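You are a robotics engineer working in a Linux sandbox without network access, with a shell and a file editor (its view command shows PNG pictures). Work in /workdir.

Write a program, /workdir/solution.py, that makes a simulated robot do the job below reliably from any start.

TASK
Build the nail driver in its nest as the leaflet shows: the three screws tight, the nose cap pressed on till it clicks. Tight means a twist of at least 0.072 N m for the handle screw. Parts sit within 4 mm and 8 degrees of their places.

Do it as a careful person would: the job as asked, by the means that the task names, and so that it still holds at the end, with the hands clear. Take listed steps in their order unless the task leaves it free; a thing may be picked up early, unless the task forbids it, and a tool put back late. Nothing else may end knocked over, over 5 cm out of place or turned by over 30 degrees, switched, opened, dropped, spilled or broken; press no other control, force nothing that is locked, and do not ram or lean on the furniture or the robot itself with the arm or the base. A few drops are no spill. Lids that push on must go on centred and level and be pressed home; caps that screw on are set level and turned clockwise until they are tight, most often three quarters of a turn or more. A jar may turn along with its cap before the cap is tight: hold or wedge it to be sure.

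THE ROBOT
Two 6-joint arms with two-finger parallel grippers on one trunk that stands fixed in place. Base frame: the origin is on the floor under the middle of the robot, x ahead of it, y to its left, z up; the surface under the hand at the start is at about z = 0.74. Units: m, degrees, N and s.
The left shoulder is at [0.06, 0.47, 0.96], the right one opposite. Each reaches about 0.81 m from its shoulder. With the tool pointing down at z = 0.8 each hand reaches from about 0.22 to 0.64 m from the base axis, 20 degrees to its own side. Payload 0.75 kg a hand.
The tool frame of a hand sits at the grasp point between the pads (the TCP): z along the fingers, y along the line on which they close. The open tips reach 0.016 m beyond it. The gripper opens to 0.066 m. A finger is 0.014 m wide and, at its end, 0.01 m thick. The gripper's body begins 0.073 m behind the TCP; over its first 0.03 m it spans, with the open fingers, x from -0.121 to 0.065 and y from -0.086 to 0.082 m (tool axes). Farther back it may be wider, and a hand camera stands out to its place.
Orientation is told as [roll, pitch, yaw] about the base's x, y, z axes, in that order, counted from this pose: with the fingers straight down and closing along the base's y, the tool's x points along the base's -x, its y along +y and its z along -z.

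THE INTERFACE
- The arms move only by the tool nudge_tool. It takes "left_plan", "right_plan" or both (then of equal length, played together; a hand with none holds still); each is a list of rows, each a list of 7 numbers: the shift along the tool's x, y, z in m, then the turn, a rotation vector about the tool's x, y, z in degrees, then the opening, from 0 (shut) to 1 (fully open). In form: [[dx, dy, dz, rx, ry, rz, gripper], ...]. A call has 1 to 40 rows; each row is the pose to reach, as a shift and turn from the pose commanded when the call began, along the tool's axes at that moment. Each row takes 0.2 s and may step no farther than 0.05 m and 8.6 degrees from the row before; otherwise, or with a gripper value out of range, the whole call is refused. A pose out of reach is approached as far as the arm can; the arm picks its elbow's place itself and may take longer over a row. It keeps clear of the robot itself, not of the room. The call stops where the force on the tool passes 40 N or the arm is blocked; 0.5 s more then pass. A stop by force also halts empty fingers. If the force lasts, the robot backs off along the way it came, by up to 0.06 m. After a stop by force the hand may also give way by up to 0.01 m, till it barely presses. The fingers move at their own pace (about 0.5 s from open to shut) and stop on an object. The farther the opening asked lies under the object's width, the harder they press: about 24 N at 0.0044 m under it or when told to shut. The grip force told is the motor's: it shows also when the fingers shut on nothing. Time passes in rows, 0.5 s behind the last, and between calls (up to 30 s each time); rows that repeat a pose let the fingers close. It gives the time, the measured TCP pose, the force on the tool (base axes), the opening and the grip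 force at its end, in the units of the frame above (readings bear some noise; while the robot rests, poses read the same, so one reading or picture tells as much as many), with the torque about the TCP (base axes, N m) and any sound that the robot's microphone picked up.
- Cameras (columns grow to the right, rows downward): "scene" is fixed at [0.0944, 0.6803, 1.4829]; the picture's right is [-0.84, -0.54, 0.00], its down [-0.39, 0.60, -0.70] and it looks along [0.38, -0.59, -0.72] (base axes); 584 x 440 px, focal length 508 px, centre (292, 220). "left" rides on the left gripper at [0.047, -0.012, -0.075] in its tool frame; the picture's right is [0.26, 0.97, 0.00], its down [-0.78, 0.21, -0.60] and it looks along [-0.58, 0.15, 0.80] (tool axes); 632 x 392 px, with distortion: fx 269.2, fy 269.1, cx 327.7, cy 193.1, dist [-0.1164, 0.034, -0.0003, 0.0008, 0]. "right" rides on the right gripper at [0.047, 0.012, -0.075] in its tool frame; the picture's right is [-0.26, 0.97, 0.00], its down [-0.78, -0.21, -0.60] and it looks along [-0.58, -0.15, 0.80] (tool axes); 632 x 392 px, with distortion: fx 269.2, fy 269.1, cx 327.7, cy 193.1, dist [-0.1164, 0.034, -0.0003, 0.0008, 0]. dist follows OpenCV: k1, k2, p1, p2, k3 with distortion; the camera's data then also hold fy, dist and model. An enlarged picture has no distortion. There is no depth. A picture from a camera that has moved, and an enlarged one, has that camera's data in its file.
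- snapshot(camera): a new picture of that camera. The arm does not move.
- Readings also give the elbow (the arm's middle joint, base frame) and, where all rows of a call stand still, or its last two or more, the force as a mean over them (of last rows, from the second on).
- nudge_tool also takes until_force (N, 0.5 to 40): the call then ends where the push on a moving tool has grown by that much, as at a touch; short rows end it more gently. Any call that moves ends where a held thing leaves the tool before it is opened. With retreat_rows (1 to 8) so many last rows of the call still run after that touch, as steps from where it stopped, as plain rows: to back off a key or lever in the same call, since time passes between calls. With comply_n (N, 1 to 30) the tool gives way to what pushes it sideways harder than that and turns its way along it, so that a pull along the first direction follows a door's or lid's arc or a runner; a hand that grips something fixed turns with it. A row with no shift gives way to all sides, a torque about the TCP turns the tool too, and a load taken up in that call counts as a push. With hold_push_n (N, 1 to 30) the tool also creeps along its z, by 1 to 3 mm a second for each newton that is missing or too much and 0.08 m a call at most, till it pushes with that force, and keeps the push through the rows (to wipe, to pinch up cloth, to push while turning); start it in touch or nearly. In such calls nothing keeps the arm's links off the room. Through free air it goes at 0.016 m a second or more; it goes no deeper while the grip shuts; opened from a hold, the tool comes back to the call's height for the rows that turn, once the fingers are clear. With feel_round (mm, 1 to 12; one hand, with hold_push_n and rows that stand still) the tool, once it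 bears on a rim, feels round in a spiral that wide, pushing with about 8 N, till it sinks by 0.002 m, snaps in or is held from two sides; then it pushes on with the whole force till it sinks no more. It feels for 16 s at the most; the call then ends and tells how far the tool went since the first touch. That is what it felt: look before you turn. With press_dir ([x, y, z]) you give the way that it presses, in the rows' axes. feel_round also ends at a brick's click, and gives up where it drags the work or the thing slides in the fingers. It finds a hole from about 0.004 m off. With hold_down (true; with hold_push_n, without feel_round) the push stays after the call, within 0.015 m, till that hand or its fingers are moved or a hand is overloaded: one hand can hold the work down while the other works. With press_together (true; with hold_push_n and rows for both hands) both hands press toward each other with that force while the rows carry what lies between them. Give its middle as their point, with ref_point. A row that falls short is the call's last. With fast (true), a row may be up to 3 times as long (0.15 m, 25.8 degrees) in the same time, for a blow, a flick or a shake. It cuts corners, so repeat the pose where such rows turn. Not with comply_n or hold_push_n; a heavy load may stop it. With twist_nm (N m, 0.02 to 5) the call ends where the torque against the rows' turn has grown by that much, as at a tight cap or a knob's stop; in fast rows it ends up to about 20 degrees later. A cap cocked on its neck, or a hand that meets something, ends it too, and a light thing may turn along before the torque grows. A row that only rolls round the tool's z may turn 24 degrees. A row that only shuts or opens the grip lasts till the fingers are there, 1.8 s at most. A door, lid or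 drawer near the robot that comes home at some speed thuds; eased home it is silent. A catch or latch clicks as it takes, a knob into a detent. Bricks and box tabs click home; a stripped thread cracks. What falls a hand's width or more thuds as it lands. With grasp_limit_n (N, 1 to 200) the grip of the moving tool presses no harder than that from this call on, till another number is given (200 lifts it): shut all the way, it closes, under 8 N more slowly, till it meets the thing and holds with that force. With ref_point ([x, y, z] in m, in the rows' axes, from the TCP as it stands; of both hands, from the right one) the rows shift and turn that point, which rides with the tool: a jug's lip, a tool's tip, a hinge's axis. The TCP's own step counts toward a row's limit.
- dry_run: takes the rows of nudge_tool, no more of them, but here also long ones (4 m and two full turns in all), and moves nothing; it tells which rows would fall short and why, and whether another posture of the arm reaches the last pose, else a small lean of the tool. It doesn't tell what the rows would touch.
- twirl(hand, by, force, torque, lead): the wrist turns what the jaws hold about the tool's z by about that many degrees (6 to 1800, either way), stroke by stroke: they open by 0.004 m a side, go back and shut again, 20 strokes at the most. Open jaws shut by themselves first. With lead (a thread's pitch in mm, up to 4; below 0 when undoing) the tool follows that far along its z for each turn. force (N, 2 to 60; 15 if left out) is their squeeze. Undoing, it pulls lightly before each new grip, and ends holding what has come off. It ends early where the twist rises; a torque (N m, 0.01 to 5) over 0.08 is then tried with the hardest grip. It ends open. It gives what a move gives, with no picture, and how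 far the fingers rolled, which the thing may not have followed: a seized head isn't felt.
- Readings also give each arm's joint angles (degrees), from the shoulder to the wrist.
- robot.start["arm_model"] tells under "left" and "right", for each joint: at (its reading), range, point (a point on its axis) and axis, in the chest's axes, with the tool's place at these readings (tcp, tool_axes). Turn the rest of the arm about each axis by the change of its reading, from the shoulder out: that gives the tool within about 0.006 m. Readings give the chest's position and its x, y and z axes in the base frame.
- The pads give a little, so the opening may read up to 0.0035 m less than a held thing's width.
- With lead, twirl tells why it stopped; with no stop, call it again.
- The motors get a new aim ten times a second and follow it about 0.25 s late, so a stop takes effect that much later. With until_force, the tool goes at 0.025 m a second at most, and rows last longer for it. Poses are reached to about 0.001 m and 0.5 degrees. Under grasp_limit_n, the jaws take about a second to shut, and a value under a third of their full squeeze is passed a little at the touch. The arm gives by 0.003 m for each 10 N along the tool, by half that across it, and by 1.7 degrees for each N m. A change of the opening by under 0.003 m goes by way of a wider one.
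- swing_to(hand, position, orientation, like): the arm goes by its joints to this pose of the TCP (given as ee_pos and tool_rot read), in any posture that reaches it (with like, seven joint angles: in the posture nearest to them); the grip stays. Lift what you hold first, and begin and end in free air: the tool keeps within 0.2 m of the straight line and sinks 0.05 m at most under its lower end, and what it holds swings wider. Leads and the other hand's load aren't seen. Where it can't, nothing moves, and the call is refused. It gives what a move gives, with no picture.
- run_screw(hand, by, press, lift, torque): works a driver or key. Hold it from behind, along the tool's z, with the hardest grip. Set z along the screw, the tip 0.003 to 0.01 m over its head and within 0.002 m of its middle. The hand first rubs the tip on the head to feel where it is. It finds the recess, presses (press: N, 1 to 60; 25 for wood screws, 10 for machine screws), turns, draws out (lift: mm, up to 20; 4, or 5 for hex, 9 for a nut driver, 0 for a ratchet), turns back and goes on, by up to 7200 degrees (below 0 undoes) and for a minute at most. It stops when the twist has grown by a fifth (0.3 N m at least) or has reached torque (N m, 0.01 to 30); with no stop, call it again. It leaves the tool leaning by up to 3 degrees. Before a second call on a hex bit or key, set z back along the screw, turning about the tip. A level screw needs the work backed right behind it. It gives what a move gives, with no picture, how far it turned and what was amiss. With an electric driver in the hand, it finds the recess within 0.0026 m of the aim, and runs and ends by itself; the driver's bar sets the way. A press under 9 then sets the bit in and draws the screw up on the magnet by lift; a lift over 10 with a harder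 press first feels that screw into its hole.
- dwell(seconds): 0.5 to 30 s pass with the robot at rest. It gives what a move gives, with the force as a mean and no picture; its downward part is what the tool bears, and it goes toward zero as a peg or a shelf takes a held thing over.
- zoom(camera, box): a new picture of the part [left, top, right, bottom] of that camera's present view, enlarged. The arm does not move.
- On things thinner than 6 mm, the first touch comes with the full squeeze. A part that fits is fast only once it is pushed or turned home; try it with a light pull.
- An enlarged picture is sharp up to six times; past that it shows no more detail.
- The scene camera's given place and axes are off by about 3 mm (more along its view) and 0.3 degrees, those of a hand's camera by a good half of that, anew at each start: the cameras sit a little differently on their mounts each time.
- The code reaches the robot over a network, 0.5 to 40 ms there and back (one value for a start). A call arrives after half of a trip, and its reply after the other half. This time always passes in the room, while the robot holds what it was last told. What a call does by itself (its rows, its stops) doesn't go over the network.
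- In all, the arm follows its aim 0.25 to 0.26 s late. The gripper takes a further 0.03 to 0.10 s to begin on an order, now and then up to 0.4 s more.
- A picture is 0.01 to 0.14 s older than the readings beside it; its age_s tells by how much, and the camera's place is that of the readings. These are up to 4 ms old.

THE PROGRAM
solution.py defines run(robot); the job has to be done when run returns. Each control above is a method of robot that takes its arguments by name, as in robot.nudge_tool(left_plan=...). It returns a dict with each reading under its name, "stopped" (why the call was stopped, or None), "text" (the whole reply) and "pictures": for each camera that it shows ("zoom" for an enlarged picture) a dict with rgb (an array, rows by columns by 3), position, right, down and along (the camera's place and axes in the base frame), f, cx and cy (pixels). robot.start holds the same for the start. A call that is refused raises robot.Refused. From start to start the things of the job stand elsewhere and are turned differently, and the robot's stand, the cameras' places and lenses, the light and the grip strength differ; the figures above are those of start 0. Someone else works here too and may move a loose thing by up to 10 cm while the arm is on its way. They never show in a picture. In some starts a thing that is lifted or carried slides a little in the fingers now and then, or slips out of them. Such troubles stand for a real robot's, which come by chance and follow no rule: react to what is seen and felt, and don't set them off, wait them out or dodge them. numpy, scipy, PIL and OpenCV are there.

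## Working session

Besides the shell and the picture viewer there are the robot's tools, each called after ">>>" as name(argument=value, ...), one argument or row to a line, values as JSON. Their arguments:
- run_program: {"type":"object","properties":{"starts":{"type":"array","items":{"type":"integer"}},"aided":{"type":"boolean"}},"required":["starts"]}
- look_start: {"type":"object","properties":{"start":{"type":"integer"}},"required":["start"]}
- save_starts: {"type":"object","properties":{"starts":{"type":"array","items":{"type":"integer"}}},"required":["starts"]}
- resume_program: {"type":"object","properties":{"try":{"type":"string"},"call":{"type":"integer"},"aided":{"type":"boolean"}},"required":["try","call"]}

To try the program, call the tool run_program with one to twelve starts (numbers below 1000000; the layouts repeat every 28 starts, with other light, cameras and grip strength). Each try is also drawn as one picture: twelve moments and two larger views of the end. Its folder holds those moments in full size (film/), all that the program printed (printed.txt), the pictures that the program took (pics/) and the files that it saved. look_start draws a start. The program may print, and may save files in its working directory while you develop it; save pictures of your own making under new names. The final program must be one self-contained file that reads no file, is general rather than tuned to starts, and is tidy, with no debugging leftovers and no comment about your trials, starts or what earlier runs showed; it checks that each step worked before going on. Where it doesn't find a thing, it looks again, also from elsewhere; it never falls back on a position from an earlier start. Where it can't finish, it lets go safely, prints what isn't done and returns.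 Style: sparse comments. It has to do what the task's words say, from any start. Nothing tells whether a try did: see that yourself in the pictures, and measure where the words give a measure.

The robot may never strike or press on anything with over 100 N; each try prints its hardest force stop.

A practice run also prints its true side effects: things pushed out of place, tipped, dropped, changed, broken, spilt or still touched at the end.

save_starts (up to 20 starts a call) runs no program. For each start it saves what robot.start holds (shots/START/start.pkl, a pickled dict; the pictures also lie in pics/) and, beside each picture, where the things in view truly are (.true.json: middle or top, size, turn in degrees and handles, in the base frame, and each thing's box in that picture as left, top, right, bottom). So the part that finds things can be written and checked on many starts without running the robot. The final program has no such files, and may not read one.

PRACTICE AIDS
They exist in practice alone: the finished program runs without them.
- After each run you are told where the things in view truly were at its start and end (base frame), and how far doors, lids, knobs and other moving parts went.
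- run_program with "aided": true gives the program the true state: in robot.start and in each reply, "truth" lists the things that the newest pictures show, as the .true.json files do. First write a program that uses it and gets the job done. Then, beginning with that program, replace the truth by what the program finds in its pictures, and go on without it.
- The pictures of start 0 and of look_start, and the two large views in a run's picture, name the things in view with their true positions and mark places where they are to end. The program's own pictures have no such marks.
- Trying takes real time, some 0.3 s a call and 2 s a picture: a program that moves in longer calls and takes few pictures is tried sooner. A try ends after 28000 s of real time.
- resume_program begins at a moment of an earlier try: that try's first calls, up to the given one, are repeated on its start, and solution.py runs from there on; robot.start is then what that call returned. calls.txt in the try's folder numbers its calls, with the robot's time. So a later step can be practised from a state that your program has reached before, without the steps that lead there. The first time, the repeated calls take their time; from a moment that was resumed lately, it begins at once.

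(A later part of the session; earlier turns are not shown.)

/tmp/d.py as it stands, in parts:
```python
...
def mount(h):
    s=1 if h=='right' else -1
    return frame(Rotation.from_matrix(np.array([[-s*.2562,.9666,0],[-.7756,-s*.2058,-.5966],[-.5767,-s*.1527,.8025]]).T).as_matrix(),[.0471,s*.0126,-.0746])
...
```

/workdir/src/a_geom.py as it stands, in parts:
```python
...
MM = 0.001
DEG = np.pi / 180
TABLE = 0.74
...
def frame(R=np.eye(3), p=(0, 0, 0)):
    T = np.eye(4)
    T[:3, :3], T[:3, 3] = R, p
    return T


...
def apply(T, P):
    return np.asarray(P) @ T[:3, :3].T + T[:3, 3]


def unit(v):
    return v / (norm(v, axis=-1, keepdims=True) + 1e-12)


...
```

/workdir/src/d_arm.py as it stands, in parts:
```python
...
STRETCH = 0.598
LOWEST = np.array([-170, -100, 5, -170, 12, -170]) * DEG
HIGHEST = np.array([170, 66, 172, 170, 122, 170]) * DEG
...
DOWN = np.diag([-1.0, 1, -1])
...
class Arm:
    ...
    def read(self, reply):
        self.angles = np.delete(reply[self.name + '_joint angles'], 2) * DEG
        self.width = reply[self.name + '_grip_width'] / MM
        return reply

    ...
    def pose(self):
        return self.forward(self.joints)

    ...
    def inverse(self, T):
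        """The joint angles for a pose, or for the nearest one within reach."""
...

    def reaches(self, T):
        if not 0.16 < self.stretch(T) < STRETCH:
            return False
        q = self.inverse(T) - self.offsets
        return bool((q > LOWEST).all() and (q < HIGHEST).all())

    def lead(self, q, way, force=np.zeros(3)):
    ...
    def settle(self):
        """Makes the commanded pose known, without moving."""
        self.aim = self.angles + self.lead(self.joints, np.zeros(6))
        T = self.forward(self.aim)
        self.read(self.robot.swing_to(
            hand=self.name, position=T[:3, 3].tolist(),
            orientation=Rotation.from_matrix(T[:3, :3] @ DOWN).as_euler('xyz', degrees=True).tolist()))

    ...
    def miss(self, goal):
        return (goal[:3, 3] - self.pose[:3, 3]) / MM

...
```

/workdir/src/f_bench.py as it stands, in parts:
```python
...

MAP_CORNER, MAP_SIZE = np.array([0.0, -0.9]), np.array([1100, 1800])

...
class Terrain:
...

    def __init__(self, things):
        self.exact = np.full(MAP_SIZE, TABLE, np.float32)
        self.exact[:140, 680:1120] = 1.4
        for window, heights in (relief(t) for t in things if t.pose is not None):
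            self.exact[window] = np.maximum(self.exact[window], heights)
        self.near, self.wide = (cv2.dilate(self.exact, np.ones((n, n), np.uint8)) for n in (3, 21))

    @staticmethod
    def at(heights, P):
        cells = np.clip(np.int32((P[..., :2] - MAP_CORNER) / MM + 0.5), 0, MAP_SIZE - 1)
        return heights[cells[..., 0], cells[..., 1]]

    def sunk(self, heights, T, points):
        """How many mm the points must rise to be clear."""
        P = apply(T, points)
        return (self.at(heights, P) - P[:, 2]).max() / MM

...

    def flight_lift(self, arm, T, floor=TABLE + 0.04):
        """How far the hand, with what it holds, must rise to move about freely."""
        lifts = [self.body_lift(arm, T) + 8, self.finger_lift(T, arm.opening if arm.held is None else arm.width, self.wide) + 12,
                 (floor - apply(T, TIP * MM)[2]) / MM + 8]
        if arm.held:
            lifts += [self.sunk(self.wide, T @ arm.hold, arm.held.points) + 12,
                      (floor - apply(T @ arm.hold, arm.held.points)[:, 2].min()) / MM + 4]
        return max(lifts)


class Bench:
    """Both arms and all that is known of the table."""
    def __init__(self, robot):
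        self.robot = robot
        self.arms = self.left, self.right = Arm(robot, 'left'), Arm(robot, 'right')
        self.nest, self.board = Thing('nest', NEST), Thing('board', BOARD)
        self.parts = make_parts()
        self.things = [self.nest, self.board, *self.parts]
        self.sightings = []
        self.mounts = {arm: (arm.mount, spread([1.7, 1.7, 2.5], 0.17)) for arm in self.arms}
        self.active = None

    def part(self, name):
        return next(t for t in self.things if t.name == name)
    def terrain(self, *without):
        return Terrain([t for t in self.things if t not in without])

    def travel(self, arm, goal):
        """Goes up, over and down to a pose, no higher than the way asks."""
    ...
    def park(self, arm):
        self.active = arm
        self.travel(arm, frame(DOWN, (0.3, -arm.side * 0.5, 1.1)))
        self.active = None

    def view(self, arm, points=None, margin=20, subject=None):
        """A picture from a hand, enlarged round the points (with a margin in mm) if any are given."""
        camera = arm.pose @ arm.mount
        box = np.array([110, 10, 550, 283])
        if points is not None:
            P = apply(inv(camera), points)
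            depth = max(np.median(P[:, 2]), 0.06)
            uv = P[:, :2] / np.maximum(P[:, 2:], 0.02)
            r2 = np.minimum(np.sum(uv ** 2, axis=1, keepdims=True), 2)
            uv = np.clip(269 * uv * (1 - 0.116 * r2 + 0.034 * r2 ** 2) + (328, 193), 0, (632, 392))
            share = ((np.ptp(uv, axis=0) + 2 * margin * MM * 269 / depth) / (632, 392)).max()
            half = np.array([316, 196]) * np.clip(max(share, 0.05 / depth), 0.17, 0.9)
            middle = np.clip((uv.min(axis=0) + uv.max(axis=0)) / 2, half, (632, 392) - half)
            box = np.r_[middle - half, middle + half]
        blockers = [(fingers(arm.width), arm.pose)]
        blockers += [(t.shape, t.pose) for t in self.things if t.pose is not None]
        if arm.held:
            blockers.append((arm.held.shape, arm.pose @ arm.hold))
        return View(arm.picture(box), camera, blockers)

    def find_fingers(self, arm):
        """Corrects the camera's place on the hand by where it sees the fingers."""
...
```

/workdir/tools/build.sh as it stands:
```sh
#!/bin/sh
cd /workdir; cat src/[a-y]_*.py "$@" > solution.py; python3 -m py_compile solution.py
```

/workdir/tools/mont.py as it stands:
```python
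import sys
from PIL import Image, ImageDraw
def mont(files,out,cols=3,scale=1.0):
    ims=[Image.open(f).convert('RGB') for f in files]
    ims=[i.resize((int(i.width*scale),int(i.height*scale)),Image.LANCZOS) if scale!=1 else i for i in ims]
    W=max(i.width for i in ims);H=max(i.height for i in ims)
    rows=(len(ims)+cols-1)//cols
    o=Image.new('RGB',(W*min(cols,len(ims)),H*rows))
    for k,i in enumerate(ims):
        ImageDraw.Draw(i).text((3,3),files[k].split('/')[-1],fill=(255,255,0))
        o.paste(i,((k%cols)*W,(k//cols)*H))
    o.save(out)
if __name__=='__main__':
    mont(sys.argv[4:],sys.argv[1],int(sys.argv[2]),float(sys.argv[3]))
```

View /tmp/m.png

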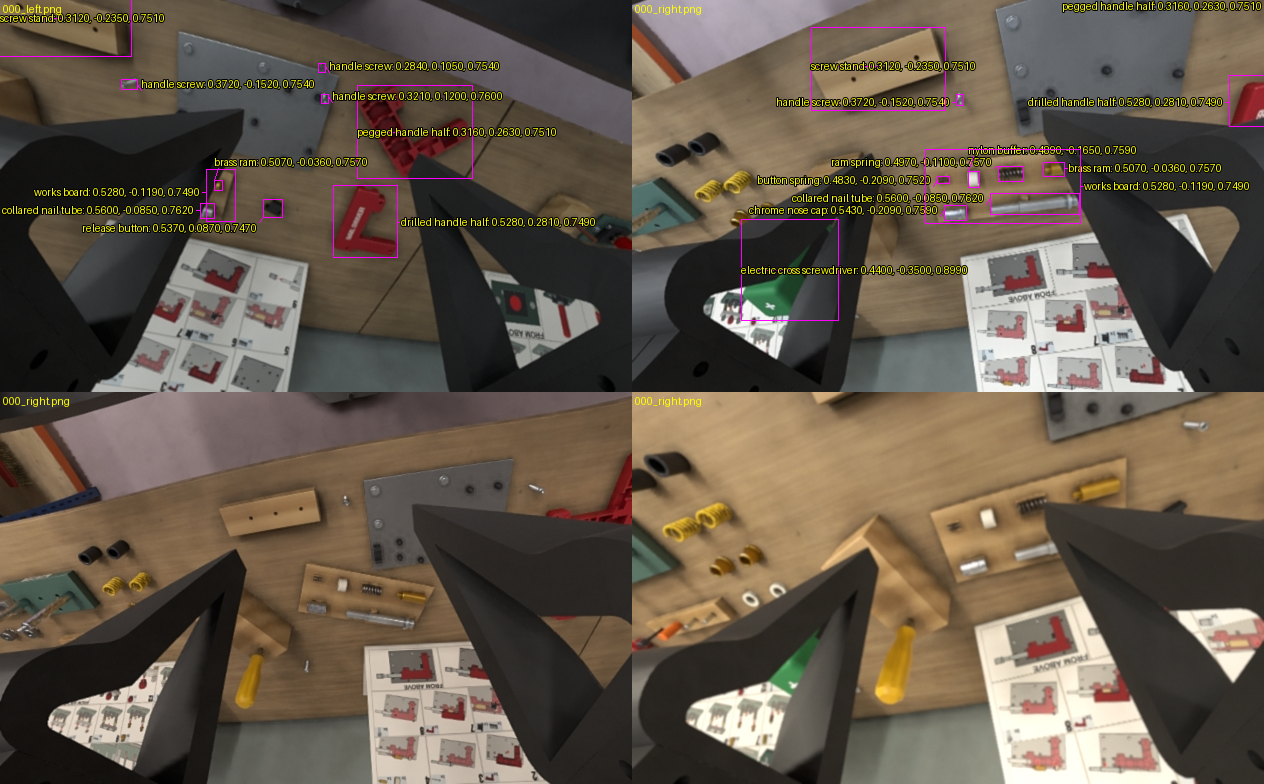

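```bash
cd /workdir; python3 - <<'E'
import re
s=open('src/f_bench.py').read()
a=s.index("MAP_CORNER");b=s.index("    @staticmethod\n    def at(")
new='''MAP_CORNER, MAP_SIZE = np.array([0.0, -0.8]), np.array([1000, 1600])
WIDENINGS = 1, 3, 21
SIGHT = unit(np.array([-0.4, 0, 0.92]))


def raised(T, mm, way=Z):
    return frame(p=way * mm * MM) @ T


def relief(thing):
    """The thing's heights on a grid of 1 mm: the grid's window, and the heights in it at each widening."""
    if thing.relief[0] is not thing.pose:
        corners = (apply(thing.pose, thing.shape.corners)[:, :2] - MAP_CORNER) / MM
        low = np.clip(np.int32(corners.min(axis=0)) - 11, 0, MAP_SIZE - 1)
        high = np.clip(np.int32(corners.max(axis=0)) + 13, 1, MAP_SIZE)
        window = slice(low[0], high[0]), slice(low[1], high[1])
        xy = np.moveaxis(np.mgrid[window], 0, -1) * MM + MAP_CORNER
        heights = np.max([s.top(thing.pose, xy) for s in thing.shape.solids], axis=0)
        for hollow in thing.shape.hollows:
            floor = hollow.top(thing.pose, xy)
            heights = np.where(floor > 0, floor, heights)
        thing.relief = thing.pose, (window, [cv2.dilate(np.float32(heights), np.ones((n, n))) for n in WIDENINGS])
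    return thing.relief[1]


class Terrain:
    """How high things stand over the table, as they are and widened for safety."""

    def __init__(self, things, floor):
        self.floor = floor
        self.exact, self.near, self.wide = maps = np.full((3, *MAP_SIZE), TABLE, np.float32)
        maps[:, :150, 570:1030] = 1.4
        for (rows, columns), heights in (relief(t) for t in things if t.pose is not None):
            maps[:, rows, columns] = np.maximum(maps[:, rows, columns], heights)

'''
s=s[:a]+new+s[b:]
s=s.replace("def flight_lift(self, arm, T, floor=TABLE + 0.04):","def flight_lift(self, arm, T):").replace("(floor - apply","(self.floor - apply")
s=s.replace("return Terrain([t for t in self.things if t not in without])","return Terrain([t for t in self.things if t not in without], self.floor)")
s=s.replace("        self.active = None\n\n    def part","        self.active, self.floor = None, 1.01\n        self.random = np.random.default_rng(0)\n\n    def part")
s=s.replace('''    def view(self, arm''','''    def vantage(self, arm, point, distance, choice=400):
        """A free pose from which the hand's camera looks down at a point; less choice gives more variety."""
        terrain = self.terrain()
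        for _ in range(12):
            leans = Rotation.from_rotvec(self.random.normal(size=(choice, 3)) * (0.35, 0.35, 0))
            turns = Rotation.from_rotvec(np.outer(self.random.uniform(-np.pi, np.pi, choice), Z))
            poses = np.tile(np.eye(4), (choice, 1, 1))
            poses[:, :3, :3] = R = (leans * turns).as_matrix() @ DOWN
            poses[:, :3, 3] = point - R @ (SIGHT * distance + arm.mount[:3, 3])
            cost = arm.strain(poses) + (1 + R[:, 2] @ SIGHT) * 20 - np.sum(R * arm.pose[:3, :3], axis=(1, 2)) / 4
            for k in np.argsort(cost)[:np.isfinite(cost).sum()]:
                if arm.reaches(poses[k], 12) and terrain.flight_lift(arm, poses[k]) < 0:
                    return poses[k]
            distance *= 1.05
        return None

    def view(self, arm''')
open('src/f_bench.py','w').write(s)
s=open('src/d_arm.py').read()
s=s.replace('''    def reaches(self, T):
        if not 0.16 < self.stretch(T) < STRETCH:
            return False
        q = self.inverse(T) - self.offsets
        return bool((q > LOWEST).all() and (q < HIGHEST).all())
''','''    def reaches(self, T, margin=0):
        if not 0.16 < self.stretch(T) < STRETCH:
            return False
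        q = self.inverse(T) - self.offsets
        return bool(np.minimum(q - LOWEST, HIGHEST - q).min() > margin * DEG)

    def strain(self, T):
        """How awkward tool poses are; infinite out of reach."""
        stretch, lean = self.stretch(T), np.arccos(np.clip(-T[..., 2, 2], -1, 1)) / DEG
        cost = (lean / 30) ** 2 + (np.maximum(stretch - 0.55, 0) / 0.04) ** 2
        return np.where((stretch < STRETCH - 0.005) & (lean < 70), cost, np.inf)
''')
open('src/d_arm.py','w').write(s)
E
cat > /tmp/x_collect.py <<'E'

import pickle
def run(robot):
    B=Bench(robot);log=[];T={}
    for a in B.arms:
        a.settle();print('fingers',B.find_fingers(a))
    B.park(B.right)
    for a,ys in((B.left,(.36,.2,.04)),(B.right,(-.44,-.28,-.12))):
        for i,y in enumerate(ys):
            for x in (.32,.48,.64)[::(-1)**i]:
                V=B.vantage(a,np.array([x,y,TABLE]),.39)
                if V is None: print('none',x,y);continue
                B.travel(a,V)
                r=robot.zoom(camera=a.name,box=[130,0,530,248])
                p=r['pictures']['zoom']
                log.append(dict(arm=a.name,angles=a.angles,mount=a.mount,width=a.width,pic=p,truth=r.get('truth'),goal=V,miss=a.miss(V)))
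    print(np.round([l['miss'] for l in log],1).std(0))
    pickle.dump(log,open('log.pkl','wb'))
E
tools/build.sh /tmp/x_collect.py
```

```text
(no output)
```

>>> run_program(
  starts=[28],
  aided=true,
)

```text
start 28: the program ran to its end; ended at 76 s after 43 calls; force stops 0; side effects: none; picture: runs/013_start28/film.png
truly, at the start (base frame, m): pegged handle half middle [0.316, 0.263, 0.751], turned -130.0 degrees; collared nail tube middle [0.56, -0.085, 0.762], turned -8.0 degrees; brass ram middle [0.507, -0.036, 0.757], turned -8.0 degrees; ram spring middle [0.497, -0.11, 0.757], turned -8.0 degrees; nylon buffer middle [0.489, -0.165, 0.759], turned -8.0 degrees; release button middle [0.537, 0.087, 0.747], turned 162.0 degrees; button spring middle [0.483, -0.209, 0.752], turned -8.0 degrees; drilled handle half middle [0.528, 0.281, 0.749], turned -180.0 degrees; handle screw middle [0.321, 0.12, 0.76], turned -27.0 degrees; handle screw middle [0.284, 0.105, 0.754], turned -112.0 degrees; handle screw middle [0.372, -0.152, 0.754], turned -112.0 degrees; chrome nose cap middle [0.543, -0.209, 0.759], turned -8.0 degrees; electric cross screwdriver middle [0.44, -0.35, 0.899], turned -94.0 degrees; screw stand middle [0.312, -0.235, 0.751], turned -90.0 degrees; way bar (green end pushed in: it drives in; red: o middle [0.436, -0.349, 0.848], slid to 0.005 (shut -0.005, open 0.005); works board middle [0.528, -0.119, 0.749], turned -98.0 degrees
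truly, at the end (base frame, m): pegged handle half middle [0.316, 0.263, 0.751], turned -130.0 degrees; collared nail tube middle [0.56, -0.085, 0.762], turned -8.0 degrees; brass ram middle [0.507, -0.036, 0.757], turned -8.0 degrees; ram spring middle [0.497, -0.11, 0.757], turned -8.0 degrees; nylon buffer middle [0.489, -0.165, 0.759], turned -8.0 degrees; release button middle [0.537, 0.087, 0.747], turned 162.0 degrees; button spring middle [0.483, -0.209, 0.752], turned -8.0 degrees; drilled handle half middle [0.528, 0.281, 0.749], turned -180.0 degrees; handle screw middle [0.321, 0.12, 0.76], turned -27.0 degrees; handle screw middle [0.284, 0.105, 0.754], turned -112.0 degrees; handle screw middle [0.372, -0.152, 0.754], turned -112.0 degrees; chrome nose cap middle [0.543, -0.209, 0.759], turned -8.0 degrees; cross screwdriver middle [0.53, -0.355, 0.837], turned -94.0 degrees; electric cross screwdriver middle [0.44, -0.35, 0.899], turned -94.0 degrees; works board middle [0.528, -0.119, 0.749], turned -98.0 degrees; way bar (green end pushed in: it drives in; red: o middle [0.436, -0.349, 0.848], slid to 0.005 (shut -0.005, open 0.005)
truly, parts that move: way bar (green end pushed in: it drives in; red: o slides from -5 (shut) to 5 (open) mm: 5 at the start, 5 to 5 on the way, 5 at the end; electric cross screwdriver shaft turns from 0 (shut) to 360 (open) degrees: -0 at the start, -0 to -0 on the way, -0 at the end
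fingers True
fingers True
[1.01666667 0.62294105 0.79390036]
```

```bash
cd /workdir; python3 tools/mont.py /tmp/m.png 4 0.6 runs/013_start28/pics/*zoom.png
```

```text
(no output)
```

View /tmp/m.png

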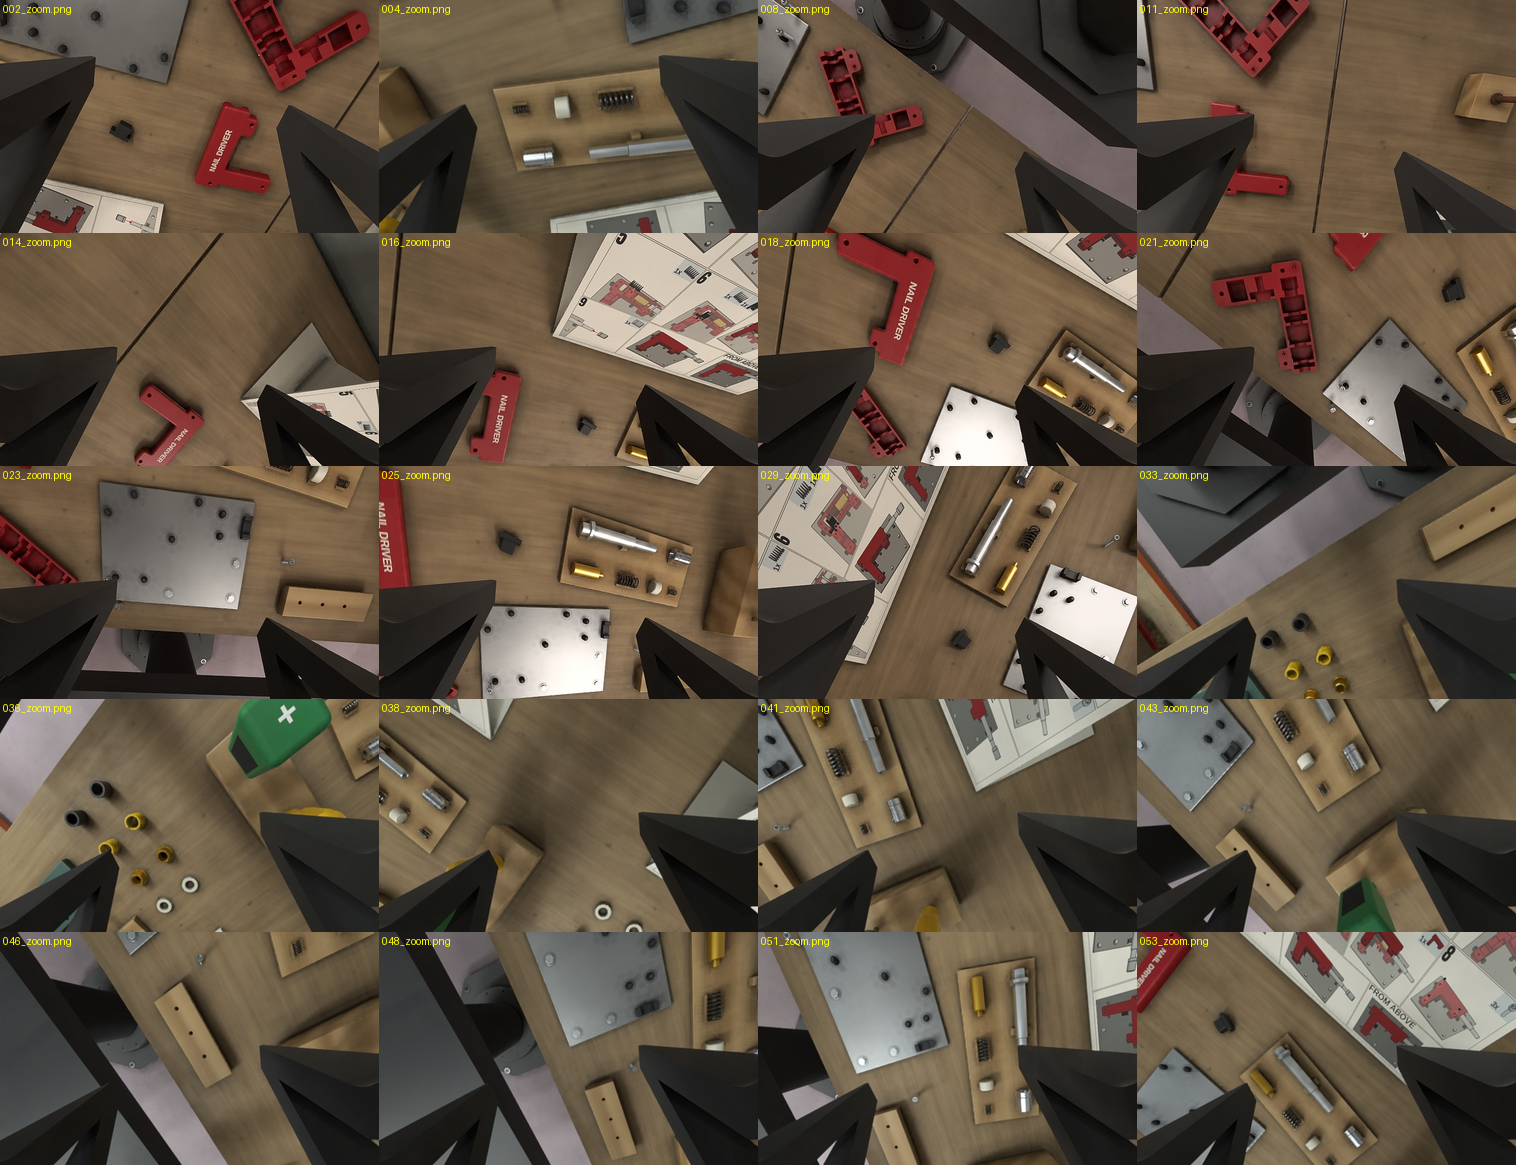

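```bash
cd /workdir; df -h /workdir | tail -1; cat > /tmp/x_collect.py <<'E'

import pickle
def run(robot):
    B=Bench(robot);log=[]
    for a in B.arms:
        a.settle()
        if not B.find_fingers(a): print('no fingers')
    B.park(B.right)
    for a,ys in((B.left,(.36,.2,.04)),(B.right,(-.12,-.28,-.44))):
        spots=[(x,y,TABLE,.39) for i,y in enumerate(ys) for x in (.32,.48,.64)[::(-1)**i]]
        if a is B.right: spots+=[(.52,-.45,.85,.42),(.45,-.3,.85,.42)]
        for *p,d in spots:
            V=B.vantage(a,np.array(p),d)
            if V is None: print('none',p);continue
            B.travel(a,V)
            r=robot.zoom(camera=a.name,box=[130,0,530,248])
            p=dict(r['pictures']['zoom']);p['rgb']=cv2.imencode('.png',p['rgb'])[1]
            log.append(dict(arm=a.name,angles=a.angles,mount=a.mount,width=a.width,pic=p,truth=r.get('truth'),goal=V,miss=a.miss(V)))
    pickle.dump(log,open('log.pkl','wb'))
E
tools/build.sh /tmp/x_collect.py
```

```text
/dev/vda        252G  1.8G   80G   3% /
```

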